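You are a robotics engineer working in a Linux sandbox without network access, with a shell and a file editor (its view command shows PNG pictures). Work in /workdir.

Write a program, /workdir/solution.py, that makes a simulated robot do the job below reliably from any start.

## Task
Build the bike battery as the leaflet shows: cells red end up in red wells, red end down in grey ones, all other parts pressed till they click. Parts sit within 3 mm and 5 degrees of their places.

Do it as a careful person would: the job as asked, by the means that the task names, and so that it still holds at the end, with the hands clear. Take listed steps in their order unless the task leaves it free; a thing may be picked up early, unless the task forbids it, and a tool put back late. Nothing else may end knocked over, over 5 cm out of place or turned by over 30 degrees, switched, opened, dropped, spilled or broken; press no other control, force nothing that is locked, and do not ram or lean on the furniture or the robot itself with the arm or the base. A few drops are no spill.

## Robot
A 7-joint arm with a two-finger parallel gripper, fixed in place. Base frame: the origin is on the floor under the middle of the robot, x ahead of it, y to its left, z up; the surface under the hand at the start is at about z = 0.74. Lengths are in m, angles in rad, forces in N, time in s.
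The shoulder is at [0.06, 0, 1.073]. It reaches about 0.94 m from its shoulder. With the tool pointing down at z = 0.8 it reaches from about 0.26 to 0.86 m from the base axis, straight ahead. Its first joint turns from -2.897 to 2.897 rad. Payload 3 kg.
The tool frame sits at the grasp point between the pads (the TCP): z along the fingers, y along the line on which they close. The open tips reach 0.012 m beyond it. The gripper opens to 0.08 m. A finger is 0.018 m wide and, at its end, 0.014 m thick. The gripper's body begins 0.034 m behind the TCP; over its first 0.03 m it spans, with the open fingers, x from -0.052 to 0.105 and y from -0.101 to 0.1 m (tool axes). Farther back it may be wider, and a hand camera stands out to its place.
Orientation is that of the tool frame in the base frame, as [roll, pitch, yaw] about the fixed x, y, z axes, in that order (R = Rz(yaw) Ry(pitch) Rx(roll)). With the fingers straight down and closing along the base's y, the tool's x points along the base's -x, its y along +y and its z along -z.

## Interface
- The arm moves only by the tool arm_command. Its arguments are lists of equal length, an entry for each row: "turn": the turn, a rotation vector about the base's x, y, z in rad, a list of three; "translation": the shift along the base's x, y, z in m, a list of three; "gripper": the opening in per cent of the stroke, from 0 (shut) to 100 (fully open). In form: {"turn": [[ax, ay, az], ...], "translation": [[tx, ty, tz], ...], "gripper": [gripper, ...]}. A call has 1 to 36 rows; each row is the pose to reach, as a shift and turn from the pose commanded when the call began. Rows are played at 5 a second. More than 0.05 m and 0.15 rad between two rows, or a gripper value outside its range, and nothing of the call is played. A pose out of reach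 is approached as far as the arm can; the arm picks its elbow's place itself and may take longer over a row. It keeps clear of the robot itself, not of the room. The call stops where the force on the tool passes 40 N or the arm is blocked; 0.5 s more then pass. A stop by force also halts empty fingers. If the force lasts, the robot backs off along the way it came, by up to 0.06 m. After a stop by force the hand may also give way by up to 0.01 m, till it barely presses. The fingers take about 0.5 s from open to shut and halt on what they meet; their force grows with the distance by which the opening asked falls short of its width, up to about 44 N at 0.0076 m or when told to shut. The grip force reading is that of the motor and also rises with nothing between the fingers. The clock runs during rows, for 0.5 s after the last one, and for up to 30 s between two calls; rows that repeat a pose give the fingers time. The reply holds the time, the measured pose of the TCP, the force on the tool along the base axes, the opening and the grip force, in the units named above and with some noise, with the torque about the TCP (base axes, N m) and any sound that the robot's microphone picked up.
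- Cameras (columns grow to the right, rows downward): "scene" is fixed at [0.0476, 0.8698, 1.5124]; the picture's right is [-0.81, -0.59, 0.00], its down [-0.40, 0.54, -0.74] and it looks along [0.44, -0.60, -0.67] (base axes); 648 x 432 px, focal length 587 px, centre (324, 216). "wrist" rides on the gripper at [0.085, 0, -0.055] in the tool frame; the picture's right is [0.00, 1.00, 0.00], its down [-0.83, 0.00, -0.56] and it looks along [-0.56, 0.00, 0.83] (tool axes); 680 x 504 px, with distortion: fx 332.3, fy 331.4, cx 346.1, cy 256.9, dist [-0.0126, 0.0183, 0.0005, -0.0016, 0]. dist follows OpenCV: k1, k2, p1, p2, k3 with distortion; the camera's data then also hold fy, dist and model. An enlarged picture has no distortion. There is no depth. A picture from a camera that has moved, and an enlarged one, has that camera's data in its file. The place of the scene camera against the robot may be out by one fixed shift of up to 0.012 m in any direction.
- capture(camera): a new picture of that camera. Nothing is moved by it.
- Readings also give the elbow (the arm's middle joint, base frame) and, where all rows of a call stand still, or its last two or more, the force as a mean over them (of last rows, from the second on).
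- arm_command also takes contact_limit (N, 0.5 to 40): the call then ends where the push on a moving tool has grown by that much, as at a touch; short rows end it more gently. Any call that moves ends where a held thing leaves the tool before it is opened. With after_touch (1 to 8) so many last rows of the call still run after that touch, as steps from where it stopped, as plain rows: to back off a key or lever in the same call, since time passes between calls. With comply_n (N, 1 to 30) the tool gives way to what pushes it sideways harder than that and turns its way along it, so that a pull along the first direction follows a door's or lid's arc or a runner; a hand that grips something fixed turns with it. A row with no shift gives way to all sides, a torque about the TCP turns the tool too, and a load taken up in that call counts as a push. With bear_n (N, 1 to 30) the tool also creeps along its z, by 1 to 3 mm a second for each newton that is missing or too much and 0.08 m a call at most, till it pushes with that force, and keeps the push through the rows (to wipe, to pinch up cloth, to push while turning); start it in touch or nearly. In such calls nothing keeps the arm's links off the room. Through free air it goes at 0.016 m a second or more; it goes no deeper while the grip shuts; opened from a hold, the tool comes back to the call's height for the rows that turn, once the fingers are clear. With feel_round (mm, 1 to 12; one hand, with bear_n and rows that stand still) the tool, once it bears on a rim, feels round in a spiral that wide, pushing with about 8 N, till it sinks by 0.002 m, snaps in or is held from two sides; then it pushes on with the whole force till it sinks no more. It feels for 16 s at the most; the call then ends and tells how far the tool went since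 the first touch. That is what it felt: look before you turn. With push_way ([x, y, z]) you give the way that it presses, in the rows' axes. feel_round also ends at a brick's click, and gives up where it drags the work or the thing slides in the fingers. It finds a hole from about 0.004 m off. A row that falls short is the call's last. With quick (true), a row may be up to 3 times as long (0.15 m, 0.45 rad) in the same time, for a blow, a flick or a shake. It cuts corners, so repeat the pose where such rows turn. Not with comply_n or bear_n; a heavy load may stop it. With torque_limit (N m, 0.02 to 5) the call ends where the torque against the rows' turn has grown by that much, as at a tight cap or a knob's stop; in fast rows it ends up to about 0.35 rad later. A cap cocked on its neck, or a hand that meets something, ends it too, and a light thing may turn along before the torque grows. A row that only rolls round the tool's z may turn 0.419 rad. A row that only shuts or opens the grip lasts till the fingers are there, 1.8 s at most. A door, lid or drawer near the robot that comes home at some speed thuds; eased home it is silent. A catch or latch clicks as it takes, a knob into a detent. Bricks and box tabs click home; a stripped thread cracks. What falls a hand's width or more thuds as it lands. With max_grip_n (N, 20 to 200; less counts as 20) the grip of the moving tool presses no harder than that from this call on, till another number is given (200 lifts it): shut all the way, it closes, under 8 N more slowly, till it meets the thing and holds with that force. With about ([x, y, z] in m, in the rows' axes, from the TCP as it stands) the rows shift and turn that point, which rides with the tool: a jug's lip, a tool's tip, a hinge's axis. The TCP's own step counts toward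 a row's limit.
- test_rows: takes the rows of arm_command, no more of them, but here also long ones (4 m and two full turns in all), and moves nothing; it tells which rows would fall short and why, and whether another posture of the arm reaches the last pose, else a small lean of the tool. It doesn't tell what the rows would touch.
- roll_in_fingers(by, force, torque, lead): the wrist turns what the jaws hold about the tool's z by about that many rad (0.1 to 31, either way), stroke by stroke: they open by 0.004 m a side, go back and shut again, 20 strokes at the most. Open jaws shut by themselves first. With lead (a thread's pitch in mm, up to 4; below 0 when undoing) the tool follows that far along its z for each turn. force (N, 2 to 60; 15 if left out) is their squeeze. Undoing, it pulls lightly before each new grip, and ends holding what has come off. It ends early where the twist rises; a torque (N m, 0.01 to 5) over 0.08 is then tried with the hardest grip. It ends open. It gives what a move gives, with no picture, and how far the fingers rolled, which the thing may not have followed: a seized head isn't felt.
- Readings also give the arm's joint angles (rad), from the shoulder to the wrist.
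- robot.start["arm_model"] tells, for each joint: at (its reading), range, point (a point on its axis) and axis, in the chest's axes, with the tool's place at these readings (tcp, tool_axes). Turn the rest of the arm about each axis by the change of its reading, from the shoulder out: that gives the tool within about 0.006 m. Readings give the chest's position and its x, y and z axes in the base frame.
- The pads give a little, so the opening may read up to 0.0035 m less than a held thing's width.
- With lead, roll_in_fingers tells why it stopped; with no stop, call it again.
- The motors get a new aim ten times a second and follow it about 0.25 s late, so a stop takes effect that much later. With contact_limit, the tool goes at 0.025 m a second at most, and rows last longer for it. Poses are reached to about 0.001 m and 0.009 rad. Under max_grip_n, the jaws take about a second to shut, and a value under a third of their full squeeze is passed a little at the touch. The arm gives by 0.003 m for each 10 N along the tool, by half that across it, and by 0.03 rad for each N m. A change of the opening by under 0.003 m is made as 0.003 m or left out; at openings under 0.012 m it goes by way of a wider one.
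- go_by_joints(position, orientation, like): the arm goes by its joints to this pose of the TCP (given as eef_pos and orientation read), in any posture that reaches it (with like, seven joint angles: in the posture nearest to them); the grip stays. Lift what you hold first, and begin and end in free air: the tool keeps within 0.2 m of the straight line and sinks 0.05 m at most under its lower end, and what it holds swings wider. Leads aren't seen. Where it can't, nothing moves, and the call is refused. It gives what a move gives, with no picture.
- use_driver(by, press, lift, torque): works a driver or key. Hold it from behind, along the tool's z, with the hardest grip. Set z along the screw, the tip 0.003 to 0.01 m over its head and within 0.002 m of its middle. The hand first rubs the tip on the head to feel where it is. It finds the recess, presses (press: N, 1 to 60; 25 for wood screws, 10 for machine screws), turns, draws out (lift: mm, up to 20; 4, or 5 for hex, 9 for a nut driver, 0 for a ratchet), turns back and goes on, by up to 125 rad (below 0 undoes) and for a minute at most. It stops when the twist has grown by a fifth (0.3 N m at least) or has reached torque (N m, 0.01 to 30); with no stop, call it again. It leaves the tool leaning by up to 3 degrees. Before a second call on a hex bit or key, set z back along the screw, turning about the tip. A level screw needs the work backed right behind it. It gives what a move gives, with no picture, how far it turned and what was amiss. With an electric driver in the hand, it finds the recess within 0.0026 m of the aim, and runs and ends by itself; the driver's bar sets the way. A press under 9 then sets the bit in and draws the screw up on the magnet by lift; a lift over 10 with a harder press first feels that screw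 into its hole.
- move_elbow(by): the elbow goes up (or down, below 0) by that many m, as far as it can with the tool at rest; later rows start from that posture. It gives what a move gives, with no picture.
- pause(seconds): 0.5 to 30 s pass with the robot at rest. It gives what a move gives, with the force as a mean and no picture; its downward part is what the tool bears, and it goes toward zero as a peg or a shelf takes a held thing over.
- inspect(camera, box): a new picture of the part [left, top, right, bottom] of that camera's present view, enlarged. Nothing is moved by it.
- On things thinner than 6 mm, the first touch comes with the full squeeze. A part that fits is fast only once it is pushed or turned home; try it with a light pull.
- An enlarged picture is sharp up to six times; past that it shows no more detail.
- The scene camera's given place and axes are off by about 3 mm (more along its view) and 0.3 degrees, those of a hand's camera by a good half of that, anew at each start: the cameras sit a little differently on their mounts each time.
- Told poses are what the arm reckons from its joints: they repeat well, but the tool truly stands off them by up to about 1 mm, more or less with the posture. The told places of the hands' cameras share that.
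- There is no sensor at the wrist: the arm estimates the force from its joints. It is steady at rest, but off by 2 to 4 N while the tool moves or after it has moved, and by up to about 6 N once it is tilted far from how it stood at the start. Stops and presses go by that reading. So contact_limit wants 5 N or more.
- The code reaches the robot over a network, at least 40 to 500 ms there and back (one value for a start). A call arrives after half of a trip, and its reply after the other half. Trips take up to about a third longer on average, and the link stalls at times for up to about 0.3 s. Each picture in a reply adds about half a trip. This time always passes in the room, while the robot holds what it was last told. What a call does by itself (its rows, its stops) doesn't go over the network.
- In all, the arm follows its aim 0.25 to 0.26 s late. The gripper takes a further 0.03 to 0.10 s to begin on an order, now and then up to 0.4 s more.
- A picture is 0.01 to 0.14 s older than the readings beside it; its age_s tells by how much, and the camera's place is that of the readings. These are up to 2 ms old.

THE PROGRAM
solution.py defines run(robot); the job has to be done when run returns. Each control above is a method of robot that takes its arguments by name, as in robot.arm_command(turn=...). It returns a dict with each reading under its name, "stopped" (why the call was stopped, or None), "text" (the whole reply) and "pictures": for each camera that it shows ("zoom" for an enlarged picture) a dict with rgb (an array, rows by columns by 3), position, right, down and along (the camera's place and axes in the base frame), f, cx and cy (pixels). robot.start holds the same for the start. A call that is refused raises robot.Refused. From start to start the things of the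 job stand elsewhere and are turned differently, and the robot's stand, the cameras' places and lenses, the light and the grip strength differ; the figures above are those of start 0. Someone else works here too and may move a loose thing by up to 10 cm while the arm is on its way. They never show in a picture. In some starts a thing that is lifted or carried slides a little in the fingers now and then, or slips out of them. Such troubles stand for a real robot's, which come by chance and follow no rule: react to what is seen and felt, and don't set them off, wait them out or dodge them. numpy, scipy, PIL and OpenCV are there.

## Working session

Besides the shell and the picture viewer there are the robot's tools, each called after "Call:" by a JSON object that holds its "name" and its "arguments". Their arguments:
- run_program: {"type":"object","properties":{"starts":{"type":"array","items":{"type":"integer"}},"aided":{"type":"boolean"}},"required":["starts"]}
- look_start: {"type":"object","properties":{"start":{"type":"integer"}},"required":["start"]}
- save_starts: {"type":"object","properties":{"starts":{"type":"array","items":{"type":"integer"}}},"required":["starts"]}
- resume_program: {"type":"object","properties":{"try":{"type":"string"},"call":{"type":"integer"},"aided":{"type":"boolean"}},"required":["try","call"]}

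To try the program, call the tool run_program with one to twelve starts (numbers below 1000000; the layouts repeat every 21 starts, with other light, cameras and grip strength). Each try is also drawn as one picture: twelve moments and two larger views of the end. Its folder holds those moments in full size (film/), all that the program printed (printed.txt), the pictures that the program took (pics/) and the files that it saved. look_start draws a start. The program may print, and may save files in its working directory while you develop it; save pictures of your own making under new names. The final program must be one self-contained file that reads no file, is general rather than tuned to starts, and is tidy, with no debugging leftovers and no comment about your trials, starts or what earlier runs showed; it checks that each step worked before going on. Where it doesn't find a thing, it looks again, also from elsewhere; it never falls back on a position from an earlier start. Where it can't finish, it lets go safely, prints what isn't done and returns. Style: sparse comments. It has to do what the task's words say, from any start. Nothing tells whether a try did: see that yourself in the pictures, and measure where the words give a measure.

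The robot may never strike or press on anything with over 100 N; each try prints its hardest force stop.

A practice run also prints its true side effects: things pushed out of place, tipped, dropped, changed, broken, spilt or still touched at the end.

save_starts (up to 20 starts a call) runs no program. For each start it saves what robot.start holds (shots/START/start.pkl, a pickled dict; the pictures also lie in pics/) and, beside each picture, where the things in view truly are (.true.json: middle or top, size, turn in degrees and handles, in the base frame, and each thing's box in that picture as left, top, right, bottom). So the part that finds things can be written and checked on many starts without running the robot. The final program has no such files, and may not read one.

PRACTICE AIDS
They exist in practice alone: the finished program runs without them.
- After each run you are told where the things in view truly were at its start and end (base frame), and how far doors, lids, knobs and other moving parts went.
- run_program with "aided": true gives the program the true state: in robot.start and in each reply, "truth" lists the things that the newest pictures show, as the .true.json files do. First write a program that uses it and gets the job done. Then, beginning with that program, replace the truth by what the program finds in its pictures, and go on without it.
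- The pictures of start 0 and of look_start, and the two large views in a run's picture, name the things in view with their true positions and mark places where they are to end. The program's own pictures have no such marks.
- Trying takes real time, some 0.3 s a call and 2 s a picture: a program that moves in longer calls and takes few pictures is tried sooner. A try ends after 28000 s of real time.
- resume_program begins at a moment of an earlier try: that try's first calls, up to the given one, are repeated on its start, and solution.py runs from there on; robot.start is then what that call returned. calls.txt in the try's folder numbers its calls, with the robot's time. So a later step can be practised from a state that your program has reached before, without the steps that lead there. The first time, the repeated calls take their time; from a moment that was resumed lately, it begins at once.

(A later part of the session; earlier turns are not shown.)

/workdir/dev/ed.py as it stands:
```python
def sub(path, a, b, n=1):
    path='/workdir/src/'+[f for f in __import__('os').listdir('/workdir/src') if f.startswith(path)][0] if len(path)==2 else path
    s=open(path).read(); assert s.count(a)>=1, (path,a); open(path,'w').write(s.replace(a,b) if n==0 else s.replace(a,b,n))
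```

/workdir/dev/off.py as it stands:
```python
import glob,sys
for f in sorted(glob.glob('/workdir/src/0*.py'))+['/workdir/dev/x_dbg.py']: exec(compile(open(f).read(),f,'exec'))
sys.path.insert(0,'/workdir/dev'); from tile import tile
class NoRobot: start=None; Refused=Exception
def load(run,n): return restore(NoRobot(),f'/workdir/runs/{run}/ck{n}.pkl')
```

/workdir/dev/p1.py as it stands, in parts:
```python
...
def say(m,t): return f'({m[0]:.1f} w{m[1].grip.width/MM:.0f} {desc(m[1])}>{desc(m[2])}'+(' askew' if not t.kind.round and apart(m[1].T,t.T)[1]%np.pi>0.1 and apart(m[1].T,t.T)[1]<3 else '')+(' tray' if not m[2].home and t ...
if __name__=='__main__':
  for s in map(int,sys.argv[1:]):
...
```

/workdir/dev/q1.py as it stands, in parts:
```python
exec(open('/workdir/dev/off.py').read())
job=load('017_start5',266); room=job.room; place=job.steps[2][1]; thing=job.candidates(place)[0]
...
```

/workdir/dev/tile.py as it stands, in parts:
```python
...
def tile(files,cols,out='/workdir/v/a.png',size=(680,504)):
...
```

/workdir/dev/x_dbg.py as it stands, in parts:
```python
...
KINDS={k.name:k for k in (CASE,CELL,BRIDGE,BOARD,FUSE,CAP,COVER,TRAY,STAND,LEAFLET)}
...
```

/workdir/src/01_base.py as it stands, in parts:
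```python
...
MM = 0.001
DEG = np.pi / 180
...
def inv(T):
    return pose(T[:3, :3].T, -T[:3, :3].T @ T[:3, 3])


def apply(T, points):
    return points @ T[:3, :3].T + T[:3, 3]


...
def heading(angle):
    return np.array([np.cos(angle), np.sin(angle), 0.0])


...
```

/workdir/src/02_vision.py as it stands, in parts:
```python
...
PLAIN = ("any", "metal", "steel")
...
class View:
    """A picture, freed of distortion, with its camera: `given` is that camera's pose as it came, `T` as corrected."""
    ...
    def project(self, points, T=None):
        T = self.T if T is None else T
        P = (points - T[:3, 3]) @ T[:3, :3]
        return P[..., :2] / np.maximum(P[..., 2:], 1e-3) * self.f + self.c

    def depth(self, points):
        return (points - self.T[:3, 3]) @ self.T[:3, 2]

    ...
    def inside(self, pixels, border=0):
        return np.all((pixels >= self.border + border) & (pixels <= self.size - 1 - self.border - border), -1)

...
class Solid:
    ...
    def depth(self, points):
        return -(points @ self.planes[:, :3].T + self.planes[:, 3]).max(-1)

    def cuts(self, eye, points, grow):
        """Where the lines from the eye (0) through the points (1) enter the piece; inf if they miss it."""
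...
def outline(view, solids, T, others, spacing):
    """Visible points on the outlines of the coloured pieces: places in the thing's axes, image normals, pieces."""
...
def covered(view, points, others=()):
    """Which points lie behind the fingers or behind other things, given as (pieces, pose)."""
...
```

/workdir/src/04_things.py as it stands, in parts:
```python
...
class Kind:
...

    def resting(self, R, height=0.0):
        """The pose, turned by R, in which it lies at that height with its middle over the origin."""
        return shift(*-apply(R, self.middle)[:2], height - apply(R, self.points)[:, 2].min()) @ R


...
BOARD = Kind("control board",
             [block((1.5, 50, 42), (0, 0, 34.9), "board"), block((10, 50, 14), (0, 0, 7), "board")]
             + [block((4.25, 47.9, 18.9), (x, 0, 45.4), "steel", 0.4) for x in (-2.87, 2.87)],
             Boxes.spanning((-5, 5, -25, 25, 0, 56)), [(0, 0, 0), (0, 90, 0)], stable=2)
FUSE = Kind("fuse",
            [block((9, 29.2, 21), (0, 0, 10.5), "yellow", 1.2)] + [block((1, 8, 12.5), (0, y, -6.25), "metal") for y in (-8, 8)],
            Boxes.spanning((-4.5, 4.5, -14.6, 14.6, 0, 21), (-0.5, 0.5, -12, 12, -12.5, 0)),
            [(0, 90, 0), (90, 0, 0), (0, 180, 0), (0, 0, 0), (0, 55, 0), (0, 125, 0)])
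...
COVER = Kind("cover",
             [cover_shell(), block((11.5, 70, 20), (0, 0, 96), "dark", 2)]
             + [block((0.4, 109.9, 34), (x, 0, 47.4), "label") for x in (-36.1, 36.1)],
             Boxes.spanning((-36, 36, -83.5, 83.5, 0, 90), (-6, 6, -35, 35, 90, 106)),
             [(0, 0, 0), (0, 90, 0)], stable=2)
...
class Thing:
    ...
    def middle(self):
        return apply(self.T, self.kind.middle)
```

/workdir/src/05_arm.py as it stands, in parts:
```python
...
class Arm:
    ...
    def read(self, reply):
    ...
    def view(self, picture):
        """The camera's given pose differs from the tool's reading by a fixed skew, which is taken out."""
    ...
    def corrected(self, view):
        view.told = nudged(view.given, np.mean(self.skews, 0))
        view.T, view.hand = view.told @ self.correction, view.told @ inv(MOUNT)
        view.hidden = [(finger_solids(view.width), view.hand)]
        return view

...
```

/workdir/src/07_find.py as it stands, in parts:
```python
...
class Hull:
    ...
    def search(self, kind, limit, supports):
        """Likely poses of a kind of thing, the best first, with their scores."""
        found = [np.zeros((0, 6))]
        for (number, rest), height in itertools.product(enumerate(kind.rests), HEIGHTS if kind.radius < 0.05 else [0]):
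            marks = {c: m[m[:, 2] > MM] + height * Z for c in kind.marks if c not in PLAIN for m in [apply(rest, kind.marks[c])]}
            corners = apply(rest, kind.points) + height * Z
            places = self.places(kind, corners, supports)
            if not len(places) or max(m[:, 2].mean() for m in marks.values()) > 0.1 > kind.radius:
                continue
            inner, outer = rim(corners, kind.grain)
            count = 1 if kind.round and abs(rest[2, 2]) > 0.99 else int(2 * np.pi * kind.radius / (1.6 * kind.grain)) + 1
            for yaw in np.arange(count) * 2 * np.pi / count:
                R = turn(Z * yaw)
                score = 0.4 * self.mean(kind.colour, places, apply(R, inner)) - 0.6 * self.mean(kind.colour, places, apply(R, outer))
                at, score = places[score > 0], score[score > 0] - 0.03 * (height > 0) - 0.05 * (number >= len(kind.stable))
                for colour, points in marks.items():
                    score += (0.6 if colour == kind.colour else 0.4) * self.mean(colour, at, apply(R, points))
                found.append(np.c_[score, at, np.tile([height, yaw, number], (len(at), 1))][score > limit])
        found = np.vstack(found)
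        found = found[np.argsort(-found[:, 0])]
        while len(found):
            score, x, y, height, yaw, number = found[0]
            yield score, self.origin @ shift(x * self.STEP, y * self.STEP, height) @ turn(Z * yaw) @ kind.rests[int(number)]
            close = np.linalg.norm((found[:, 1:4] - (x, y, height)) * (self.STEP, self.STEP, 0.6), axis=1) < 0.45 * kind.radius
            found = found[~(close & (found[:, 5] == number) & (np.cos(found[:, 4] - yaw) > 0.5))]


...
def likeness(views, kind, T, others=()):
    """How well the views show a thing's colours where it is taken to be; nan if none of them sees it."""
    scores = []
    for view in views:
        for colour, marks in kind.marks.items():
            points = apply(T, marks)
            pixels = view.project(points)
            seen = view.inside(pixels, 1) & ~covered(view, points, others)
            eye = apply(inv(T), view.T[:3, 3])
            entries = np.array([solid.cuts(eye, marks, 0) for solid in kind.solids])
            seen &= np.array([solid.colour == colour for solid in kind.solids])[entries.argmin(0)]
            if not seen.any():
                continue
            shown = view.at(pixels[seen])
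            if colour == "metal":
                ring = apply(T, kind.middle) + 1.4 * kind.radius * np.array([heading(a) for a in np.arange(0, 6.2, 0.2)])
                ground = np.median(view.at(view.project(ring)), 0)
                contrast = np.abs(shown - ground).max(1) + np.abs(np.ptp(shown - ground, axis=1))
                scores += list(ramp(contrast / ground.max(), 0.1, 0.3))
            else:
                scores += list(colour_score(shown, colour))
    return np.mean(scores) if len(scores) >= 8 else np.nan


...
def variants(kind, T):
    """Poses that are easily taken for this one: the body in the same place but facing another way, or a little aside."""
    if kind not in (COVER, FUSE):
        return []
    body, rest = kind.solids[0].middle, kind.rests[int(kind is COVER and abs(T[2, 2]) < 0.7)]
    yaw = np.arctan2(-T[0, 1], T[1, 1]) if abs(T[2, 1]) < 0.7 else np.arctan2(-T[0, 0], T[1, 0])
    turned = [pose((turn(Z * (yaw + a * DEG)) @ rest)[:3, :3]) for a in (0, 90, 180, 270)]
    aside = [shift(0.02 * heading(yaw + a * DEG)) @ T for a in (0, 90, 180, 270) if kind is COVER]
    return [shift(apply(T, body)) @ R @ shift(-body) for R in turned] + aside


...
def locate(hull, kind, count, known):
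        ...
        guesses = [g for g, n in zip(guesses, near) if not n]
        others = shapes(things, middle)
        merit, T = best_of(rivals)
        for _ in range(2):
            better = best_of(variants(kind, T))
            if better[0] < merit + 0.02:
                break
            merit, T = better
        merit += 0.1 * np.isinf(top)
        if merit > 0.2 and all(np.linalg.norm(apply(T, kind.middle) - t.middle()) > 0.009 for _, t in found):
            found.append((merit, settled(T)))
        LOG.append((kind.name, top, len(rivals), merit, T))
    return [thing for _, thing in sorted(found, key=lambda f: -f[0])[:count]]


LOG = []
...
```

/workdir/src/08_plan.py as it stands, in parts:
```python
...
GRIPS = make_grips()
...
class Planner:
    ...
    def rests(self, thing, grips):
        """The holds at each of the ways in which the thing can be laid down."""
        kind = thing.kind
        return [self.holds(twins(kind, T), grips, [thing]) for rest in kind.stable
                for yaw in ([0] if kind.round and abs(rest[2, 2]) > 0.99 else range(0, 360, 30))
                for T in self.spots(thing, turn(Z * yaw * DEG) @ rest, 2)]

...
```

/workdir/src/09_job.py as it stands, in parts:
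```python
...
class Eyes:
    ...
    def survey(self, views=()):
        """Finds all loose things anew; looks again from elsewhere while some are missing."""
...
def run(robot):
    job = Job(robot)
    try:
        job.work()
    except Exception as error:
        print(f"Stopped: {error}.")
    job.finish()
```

Call:
{"name": "run_program", "arguments": {"starts": [16,17,18,19]}}

```text
start 16: the program ran to its end; ended at 1134 s after 607 calls; force stops 1, the hardest at 48 N; side effects: none; picture: runs/019_start16/film.png
truly, at the start (base frame, m): battery cell middle [0.478, 0.526, 0.772], turned 159.0 degrees; battery cell middle [0.767, 0.448, 0.772], turned 31.0 degrees; battery cell middle [0.559, 0.471, 0.776], turned -19.0 degrees; battery cell middle [0.607, 0.468, 0.776], turned 18.0 degrees; battery cell middle [0.497, 0.375, 0.772], turned 16.0 degrees; battery cell middle [0.604, 0.42, 0.776], turned 92.0 degrees; battery cell middle [0.553, 0.375, 0.776], turned 129.0 degrees; battery cell middle [0.601, 0.372, 0.776], turned 166.0 degrees; battery cell middle [0.421, 0.077, 0.772], turned 138.0 degrees; battery cell middle [0.598, 0.325, 0.776], turned -120.0 degrees; cell bridge middle [0.39, 0.009, 0.751], turned -147.0 degrees; cell bridge middle [0.536, -0.198, 0.751], turned -110.0 degrees; cell bridge middle [0.724, -0.304, 0.751], turned 63.0 degrees; cell bridge middle [0.416, -0.248, 0.751], turned -10.0 degrees; cell bridge middle [0.528, -0.279, 0.751], turned 173.0 degrees; control board middle [0.648, -0.122, 0.776], turned -90.0 degrees
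truly, at the end (base frame, m): battery cell middle [0.521, 0.144, 0.786], turned -111.0 degrees; battery cell middle [0.56, 0.118, 0.786], turned -156.0 degrees; battery cell middle [0.521, 0.119, 0.786], turned 30.0 degrees; battery cell middle [0.56, 0.145, 0.786], turned -33.0 degrees; battery cell middle [0.522, 0.092, 0.786], turned -78.0 degrees; battery cell middle [0.56, 0.092, 0.786], turned 40.0 degrees; battery cell middle [0.521, 0.066, 0.786], turned -169.0 degrees; battery cell middle [0.559, 0.066, 0.786], turned -135.0 degrees; battery cell middle [0.522, 0.04, 0.786], turned 4.0 degrees; battery cell middle [0.559, 0.04, 0.786], turned -88.0 degrees; cell bridge middle [0.54, 0.04, 0.825], turned -90.0 degrees; cell bridge middle [0.54, 0.066, 0.825], turned 90.0 degrees; cell bridge middle [0.54, 0.144, 0.825], turned -90.0 degrees; cell bridge middle [0.54, 0.092, 0.825], turned 90.0 degrees; cell bridge middle [0.54, 0.118, 0.825], turned -90.0 degrees; control board middle [0.64, -0.039, 0.765], turned -90.0 degrees
Setback: the cell slipped out of the fingers.
DROP control board [ 11. -89. 169.]
Setback: the control board was not gripped.
Setback: the control board was not gripped.
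  [509] stranger True
Setback: the control board was not gripped.
  [539] stranger True
Setback: the control board was not gripped.
Setback: the control board was not gripped.
Setback: the control board was not gripped.
<run_path>.Trouble: the control board could not be put in its place
Not done: the control board; the fuse; the socket cap; the cover.

start 17: the program ran to its end; ended at 1225 s after 686 calls; force stops 0; side effects: none; picture: runs/019_start17/film.png
truly, at the start (base frame, m): battery cell middle [0.458, 0.506, 0.772], turned -173.0 degrees; battery cell middle [0.735, 0.586, 0.772], turned 175.0 degrees; battery cell middle [0.576, 0.478, 0.776], turned -16.0 degrees; battery cell middle [0.624, 0.478, 0.776], turned 21.0 degrees; battery cell middle [0.519, 0.389, 0.772], turned -162.0 degrees; battery cell middle [0.624, 0.43, 0.776], turned 95.0 degrees; battery cell middle [0.576, 0.382, 0.776], turned 132.0 degrees; battery cell middle [0.624, 0.382, 0.776], turned 169.0 degrees; battery cell middle [0.607, 0.301, 0.766], turned 6.0 degrees; battery cell middle [0.624, 0.334, 0.776], turned -117.0 degrees; cell bridge middle [0.668, -0.203, 0.751], turned -150.0 degrees; cell bridge middle [0.807, -0.196, 0.751], turned -59.0 degrees; cell bridge middle [0.624, -0.11, 0.751], turned -66.0 degrees; cell bridge middle [0.466, -0.102, 0.751], turned -128.0 degrees; cell bridge middle [0.487, -0.185, 0.751], turned -153.0 degrees; control board middle [0.736, -0.065, 0.776], turned -94.0 degrees
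truly, at the end (base frame, m): battery cell middle [0.609, 0.169, 0.786], turned -130.0 degrees; battery cell middle [0.571, 0.195, 0.786], turned 47.0 degrees; battery cell middle [0.571, 0.169, 0.786], turned 58.0 degrees; battery cell middle [0.609, 0.194, 0.786], turned -110.0 degrees; battery cell middle [0.571, 0.143, 0.786], turned -71.0 degrees; battery cell middle [0.571, 0.117, 0.786], turned -90.0 degrees; battery cell middle [0.572, 0.091, 0.786], turned 102.0 degrees; cell bridge middle [0.59, 0.169, 0.825], turned -90.0 degrees; cell bridge middle [0.59, 0.195, 0.825], turned 90.0 degrees; cell bridge middle [0.59, 0.117, 0.825], turned -90.0 degrees; cell bridge middle [0.59, 0.143, 0.825], turned -89.0 degrees; control board middle [0.704, -0.018, 0.75], turned -94.0 degrees; socket cap middle [0.504, 0.008, 0.749], turned -52.0 degrees; cell holder middle [0.6, 0.43, 0.752], turned -90.0 degrees
Setback: the cell slipped out of the fingers.
Setback: the cell slipped out of the fingers.
DROP found cell [-171.  396.    9.] tilt 90 level True 0.81
Setback: the cell slipped out of the fingers.
DROP bridge [  0. -52. 138.]
DROP found bridge [ 12. -99.  32.] tilt 44 level False 0.71
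DROP bridge [-14. -96. 152.]
DROP found bridge [-19. -90.  35.] tilt 18 level False 0.64
DROP control board [  46. -139.  233.]
DROP found control board [ 115. -160.   10.] tilt 88 level False 0.51
Setback: no way was found to put the control board in its place.
Setback: no way was found to put the control board in its place.
Setback: no way was found to put the control board in its place.
Setback: no way was found to put the control board in its place.
Setback: no way was found to put the control board in its place.
Setback: no way was found to put the control board in its place.
<run_path>.Trouble: the control board could not be put in its place
Not done: the control board; the fuse; the socket cap; the cover.

start 18: the program ran to its end; ended at 1302 s after 726 calls; force stops 0; side effects: none; picture: runs/019_start18/film.png
truly, at the start (base frame, m): battery cell middle [0.483, 0.552, 0.772], turned 83.0 degrees; battery cell middle [0.613, 0.53, 0.772], turned 132.0 degrees; battery cell middle [0.559, 0.417, 0.776], turned -18.0 degrees; battery cell middle [0.607, 0.415, 0.776], turned 19.0 degrees; battery cell middle [0.486, 0.328, 0.772], turned -23.0 degrees; battery cell middle [0.605, 0.367, 0.776], turned 93.0 degrees; battery cell middle [0.555, 0.321, 0.776], turned 130.0 degrees; battery cell middle [0.603, 0.319, 0.776], turned 167.0 degrees; battery cell middle [0.431, 0.066, 0.772], turned -164.0 degrees; battery cell middle [0.602, 0.271, 0.776], turned -119.0 degrees; cell bridge middle [0.545, -0.339, 0.751], turned -77.0 degrees; cell bridge middle [0.543, -0.149, 0.751], turned 33.0 degrees; cell bridge middle [0.467, -0.024, 0.751], turned 163.0 degrees; cell bridge middle [0.756, -0.002, 0.751], turned -66.0 degrees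; cell bridge middle [0.794, -0.131, 0.751], turned 12.0 degrees; control board middle [0.693, -0.14, 0.776], turned -110.0 degrees
truly, at the end (base frame, m): battery cell middle [0.571, 0.144, 0.786], turned -157.0 degrees; battery cell middle [0.609, 0.118, 0.786], turned -177.0 degrees; battery cell middle [0.57, 0.117, 0.786], turned 31.0 degrees; battery cell middle [0.608, 0.144, 0.786], turned 143.0 degrees; cell bridge middle [0.589, 0.118, 0.825], turned 90.0 degrees; cell bridge middle [0.589, 0.092, 0.825], turned -90.0 degrees; cell bridge middle [0.589, 0.04, 0.825], turned 90.0 degrees; cell bridge middle [0.589, 0.066, 0.825], turned 90.0 degrees; cell bridge middle [0.589, 0.144, 0.825], turned 90.0 degrees; plug-in fuse middle [0.59, -0.023, 0.773], turned 90.0 degrees; socket cap middle [0.81, -0.436, 0.75], turned 55.0 degrees; battery hood middle [0.824, 0.413, 0.776], turned 160.0 degrees; cell holder middle [0.581, 0.368, 0.752], turned -92.0 degrees
DROP bridge [  0. -59. 139.]
DROP found bridge [  -6. -104.   40.] tilt 2 level False 0.47
DROP bridge [ 51.  -5. 142.]
DROP found bridge [ 92. -36.  12.] tilt 0 level True 0.86
Setback: the bridge is not where it was.
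DROP found bridge [ -98. -454.   12.] tilt 0 level True 0.69
DROP control board [  82. -188.  171.]
DROP fuse [  37. -103.  143.]
DROP found fuse [79. 27.  4.] tilt 90 level True 0.93
DROP socket cap [ -49. -246.  340.]
DROP found socket cap [ 219. -527.   10.] tilt 90 level True 0.98
Setback: no way was found to put the socket cap in its place.
Setback: no way was found to put the socket cap in its place.
Setback: no way was found to put the socket cap in its place.
Setback: no way was found to put the socket cap in its place.
Setback: no way was found to put the socket cap in its place.
Setback: no way was found to put the socket cap in its place.
<run_path>.Trouble: the socket cap could not be put in its place
Not done: the socket cap; the cover.

start 19: the program ran to its end; ended at 1194 s after 608 calls; force stops 0; side effects: none; picture: runs/019_start19/film.png
truly, at the start (base frame, m): battery cell middle [0.33, 0.406, 0.772], turned 43.0 degrees; battery cell middle [0.474, 0.607, 0.772], turned 52.0 degrees; battery cell middle [0.476, 0.478, 0.776], turned -16.0 degrees; battery cell middle [0.524, 0.478, 0.776], turned 21.0 degrees; battery cell middle [0.357, 0.317, 0.772], turned 54.0 degrees; battery cell middle [0.524, 0.43, 0.776], turned 95.0 degrees; battery cell middle [0.476, 0.382, 0.776], turned 132.0 degrees; battery cell middle [0.578, 0.345, 0.772], turned -77.0 degrees; battery cell middle [0.476, 0.334, 0.776], turned -154.0 degrees; battery cell middle [0.524, 0.334, 0.776], turned -117.0 degrees; cell bridge middle [0.47, -0.345, 0.751], turned -150.0 degrees; cell bridge middle [0.481, -0.124, 0.751], turned 161.0 degrees; cell bridge middle [0.681, -0.091, 0.751], turned -127.0 degrees; cell bridge middle [0.588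, -0.133, 0.751], turned 50.0 degrees; cell bridge middle [0.394, -0.262, 0.751], turned 156.0 degrees; control board middle [0.693, 0.05, 0.776], turned -120.0 degrees
truly, at the end (base frame, m): battery cell middle [0.47, 0.143, 0.786], turned -142.0 degrees; battery cell middle [0.509, 0.169, 0.786], turned 26.0 degrees; battery cell middle [0.47, 0.169, 0.786], turned -156.0 degrees; battery cell middle [0.509, 0.195, 0.786], turned 38.0 degrees; battery cell middle [0.47, 0.195, 0.786], turned -6.0 degrees; battery cell middle [0.47, 0.117, 0.786], turned -87.0 degrees; battery cell middle [0.471, 0.091, 0.786], turned 81.0 degrees; cell bridge middle [0.489, 0.169, 0.825], turned -90.0 degrees; cell bridge middle [0.489, 0.091, 0.825], turned 90.0 degrees; cell bridge middle [0.74, 0.077, 0.751], turned 179.0 degrees; cell bridge middle [0.489, 0.117, 0.825], turned 90.0 degrees; cell bridge middle [0.489, 0.143, 0.825], turned 89.0 degrees; control board middle [0.657, -0.114, 0.745], turned 15.0 degrees; battery hood middle [0.742, 0.47, 0.776], turned -162.0 degrees; cell holder middle [0.5, 0.43, 0.752], turned -90.0 degrees
DROP cell [-78. 111. 141.]
DROP found cell [-126.  139.    9.] tilt 90 level True 0.80
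Setback: no clear way to a pose.
DROP bridge [ 85. -66. 140.]
DROP found bridge [119. -97.  12.] tilt 0 level True 0.95
DROP bridge [  0.   2. 139.]
DROP found bridge [252. -66.  10.] tilt 110 level False 0.60
DROP control board [ 148. -198.  145.]
DROP found control board [ 147. -249.    5.] tilt 90 level True 0.54
Setback: no way was found to put a bridge in its place.
Setback: no way was found to put a bridge in its place.
Setback: no way was found to put a bridge in its place.
Setback: no way was found to put a bridge in its place.
Setback: no way was found to put a bridge in its place.
Setback: no way was found to put a bridge in its place.
<run_path>.Trouble: a bridge could not be put in its place
Not done: a bridge; the control board; the fuse; the socket cap; the cover.
```

```bash
cd /workdir && cat > dev/end.py <<'E'
exec(open('/workdir/dev/off.py').read())
import os,json
def lastck(run): return max(int(re.findall(r'ck(\d+)',f)[0]) for f in glob.glob(f'/workdir/runs/{run}/ck*.pkl'))
def views_of(run,job,lo,hi):
    V=[]
    for f in sorted(glob.glob(f'/workdir/runs/{run}/pics/*_wrist.json')):
        n=int(os.path.basename(f).split('_')[0])
        if lo<=n<=hi:
            d=json.load(open(f)); d['rgb']=cv2.imread(f[:-4]+'png')[...,::-1]; v=View(d,job.arm.gains); v.width=0.08; v.n=n; V.append(job.arm.corrected(v))
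    return V
def crops(S,p,r,things=(),n=6,size=260):
    row=[]
    for v in S:
        u=v.project(p[None])[0]
        if v.inside(u,0) and not covered(v,p[None])[0]:
            im=(v.rgb[...,::-1]*255).astype(np.uint8); w=int(2*r*v.f[0]/v.depth(p)); k=size/w
            im=cv2.warpAffine(im,np.array([[k,0,size/2-k*u[0]],[0,k,size/2-k*u[1]]]),(size,size),flags=cv2.INTER_CUBIC)
            for t in things:
                pts,_,_=outline(v,t.kind.solids,t.T,(),3)
                for q in v.project(apply(t.T,pts)): cv2.circle(im,tuple(np.int32((q-u)*k+size/2)),1,(255,0,255),-1)
            row.append(im)
    return (row+[np.zeros((size,size,3),np.uint8)]*n)[:n]
if __name__=='__main__':
    ims=[]
    for a in sys.argv[1:]:
        run,kind,*n=a.split(':'); run=run.replace('.','_start'); n=int(n[0]) if n else lastck(run); job=load(run,n)
        V=views_of(run,job,n-22,n)
        for t in job.room.things:
            if kind in t.kind.name and t.kind in GRIPS and not t.placed:
                print(run,n,t.kind.name,apply(inv(job.eyes.case),t.middle())/MM,t.T[2,:3],t.level); ims+=crops(V,t.middle(),0.08,[t])
    tile(ims,6,size=(260,260))
E
python dev/end.py 019.16:board 019.17:board 019.18:cap 019.19:bridge 019.19:board
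```

```text
019_start16 595 control board [ 107.13 -212.92   35.95] [0. 0. 1.] True
019_start17 685 control board [ 114.55 -159.98    9.85] [-0.98 -0.18  0.05] False
019_start18 725 socket cap [ 219.25 -527.41    9.95] [-1.  0.  0.] True
019_start19 607 bridge [250.27 -65.64  11.59] [-0.96 -0.   -0.27] False
019_start19 607 control board [ 147.18 -248.79    5.  ] [-1.  0.  0.] True
```

View /workdir/v/a.png

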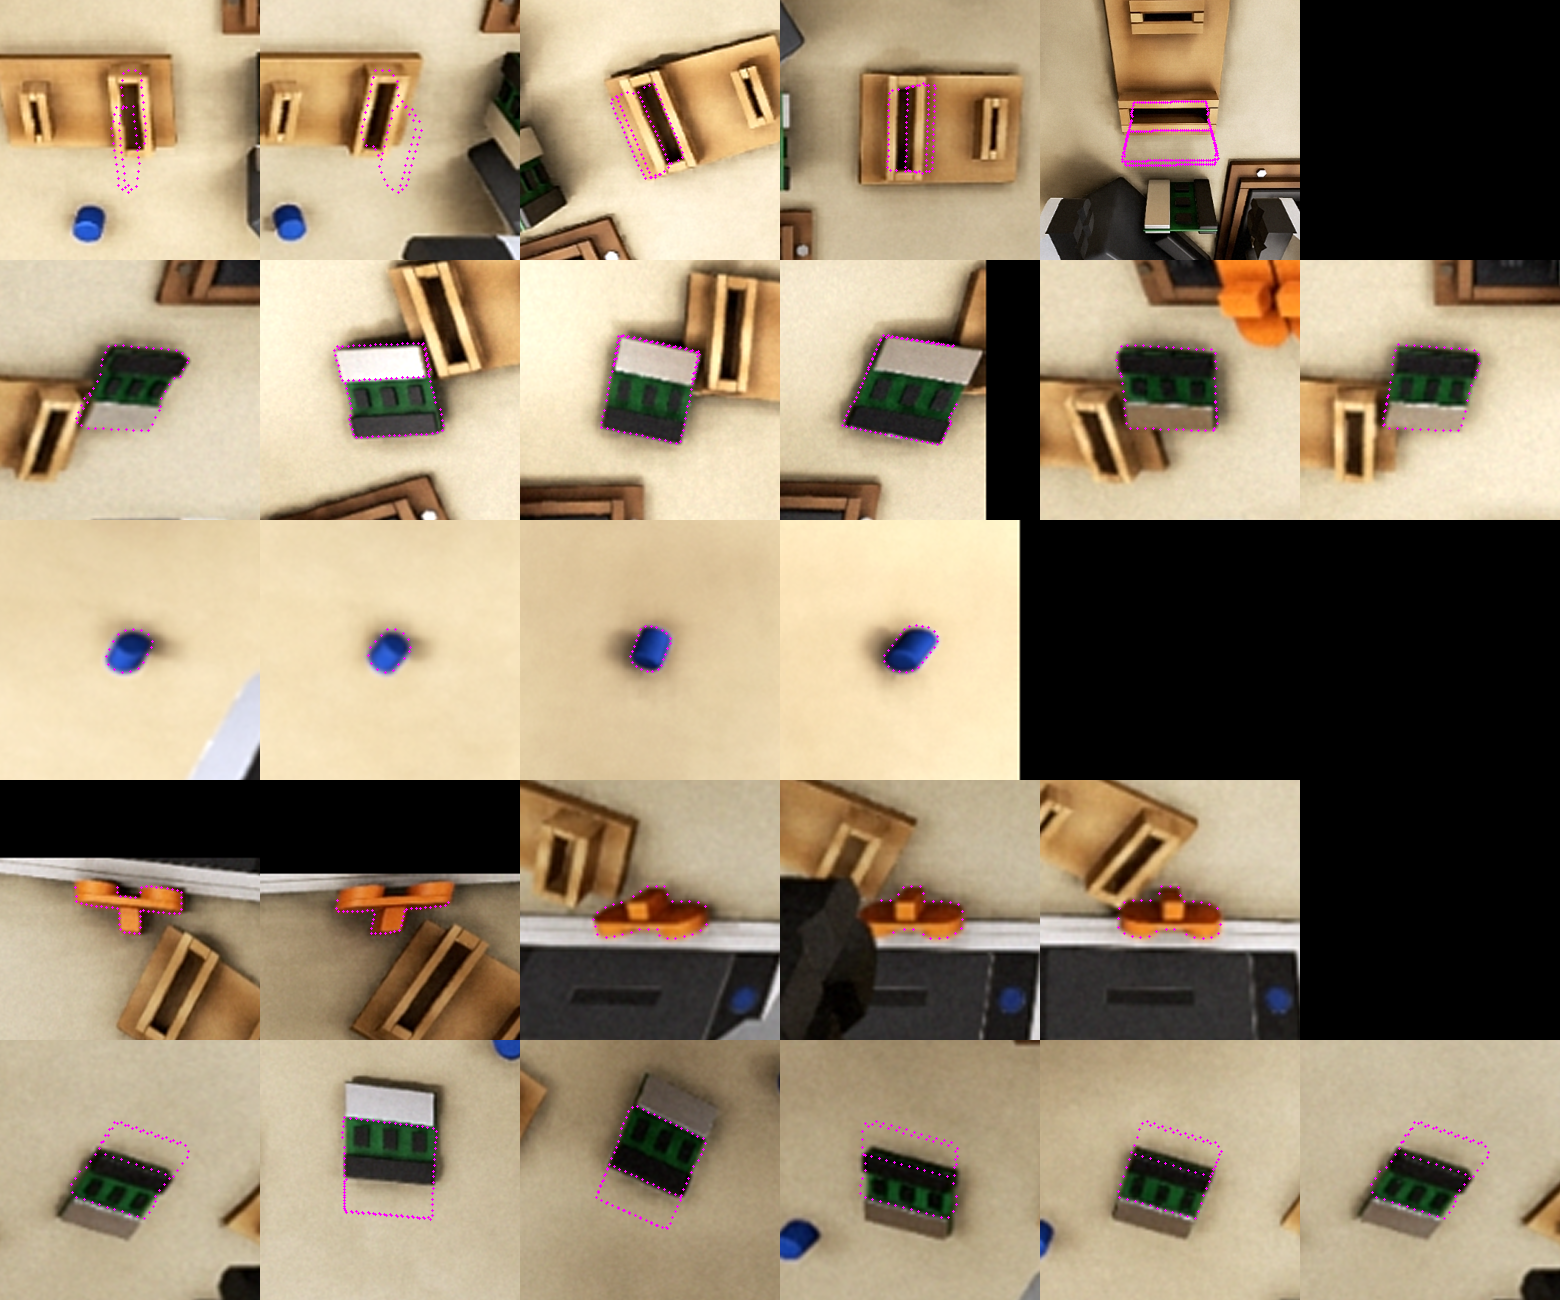

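```bash
cd /workdir && python - <<'E'
exec(open('dev/ed.py').read())
sub('04','''    def resting(self''','''    def showing(self, colour, eye):
        """Which of a colour's marks an eye, given in the thing's axes, sees on that colour."""
        entries = np.array([solid.cuts(eye, self.marks[colour], 0) for solid in self.solids])
        return np.array([solid.colour == colour for solid in self.solids])[entries.argmin(0)]

    def resting(self''')
sub('07','''            seen = view.inside(pixels, 1) & ~covered(view, points, others)
            eye = apply(inv(T), view.T[:3, 3])
            entries = np.array([solid.cuts(eye, marks, 0) for solid in kind.solids])
            seen &= np.array([solid.colour == colour for solid in kind.solids])[entries.argmin(0)]
''','''            seen = view.inside(pixels, 1) & ~covered(view, points, others) & kind.showing(colour, apply(inv(T), view.T[:3, 3]))
''')
sub('07','''            marks = {c: m[m[:, 2] > MM] + height * Z for c in kind.marks if c not in PLAIN for m in [apply(rest, kind.marks[c])]}
''','''            eyes = apply(inv(rest), np.array([Z + 0.7 * heading(a * DEG) for a in (45, 135, 225, 315)]))
            marks = {colour: apply(rest, points[np.any([kind.showing(colour, eye) for eye in eyes], 0)]) + height * Z
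                     for colour, points in kind.marks.items() if colour not in PLAIN}
            marks = {colour: points for colour, points in marks.items() if len(points)}
''')
sub('07','''    if kind not in (COVER, FUSE):
        return []
    body, rest = kind.solids[0].middle, kind.rests[int(kind is COVER and abs(T[2, 2]) < 0.7)]
''','''    if kind not in (COVER, FUSE, BOARD):
        return []
    body = 18 * MM * Z if kind is BOARD else kind.solids[0].middle
    rest = kind.rests[int(kind is not FUSE and abs(T[2, 2]) < 0.7)]
''')
sub('07','''        merit += 0.1 * np.isinf(top)
''','')
open('dev/re.py','w').write('''exec(open('/workdir/dev/end.py').read().split("if __name__")[0])
ims=[]
for a in sys.argv[1:]:
    run,kind,*n=a.split(':'); run=run.replace('.','_start'); n=int(n[0]) if n else lastck(run); job=load(run,n)
    V=views_of(run,job,n-24,n)[-8:]; job.eyes.tour=lambda o=0:[]; LOG.clear(); t0=time.time(); job.eyes.survey(V)
    print(run,n,len(job.room.things),f'{time.time()-t0:.0f}s')
    for l in LOG:
        if kind in l[0]: print('   ',l[0],f'{l[1]:.2f} {l[2]} {l[3]:.2f}',apply(inv(job.eyes.case),apply(l[4],KINDS[l[0]].middle))/MM,l[4][2,:3])
    for t in job.room.things:
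        if kind in t.kind.name and t.kind in GRIPS and not t.placed: ims+=crops(V,t.middle(),0.08,[t])
tile(ims,6,size=(260,260))
''')
E
mv dev/re.py dev/resurvey.py; export OMP_NUM_THREADS=1 OPENBLAS_NUM_THREADS=1; python dev/resurvey.py 019.16:control 019.17:control 019.19:control
```

```text
019_start16 595 23 20s
    control board inf 1 0.24 [ 107.98 -212.72   35.95] [0. 0. 1.]
    control board 0.69 3 0.22 [ 60.05 -39.87 100.77] [ 0.04 -0.02  1.  ]
    control board 0.65 2 0.14 [38.32 12.52 78.34] [-0.06  0.07  1.  ]
    control board 0.65 3 0.17 [ 165.95 -692.13   34.29] [ 0.08 -0.03  1.  ]
    control board 0.63 2 0.14 [40.91 25.59 66.7 ] [-0.06  0.14  0.99]
019_start17 685 23 13s
    control board inf 1 0.25 [ 146.66 -206.08   35.95] [0. 0. 1.]
    control board 0.71 3 0.52 [ 114.61 -159.93    9.9 ] [-0.98 -0.17  0.04]
019_start19 607 23 19s
    control board inf 1 0.17 [202.53 -91.19  35.95] [0. 0. 1.]
    control board 0.78 3 0.70 [ 167.1  -256.58    5.  ] [-1.  0.  0.]
```

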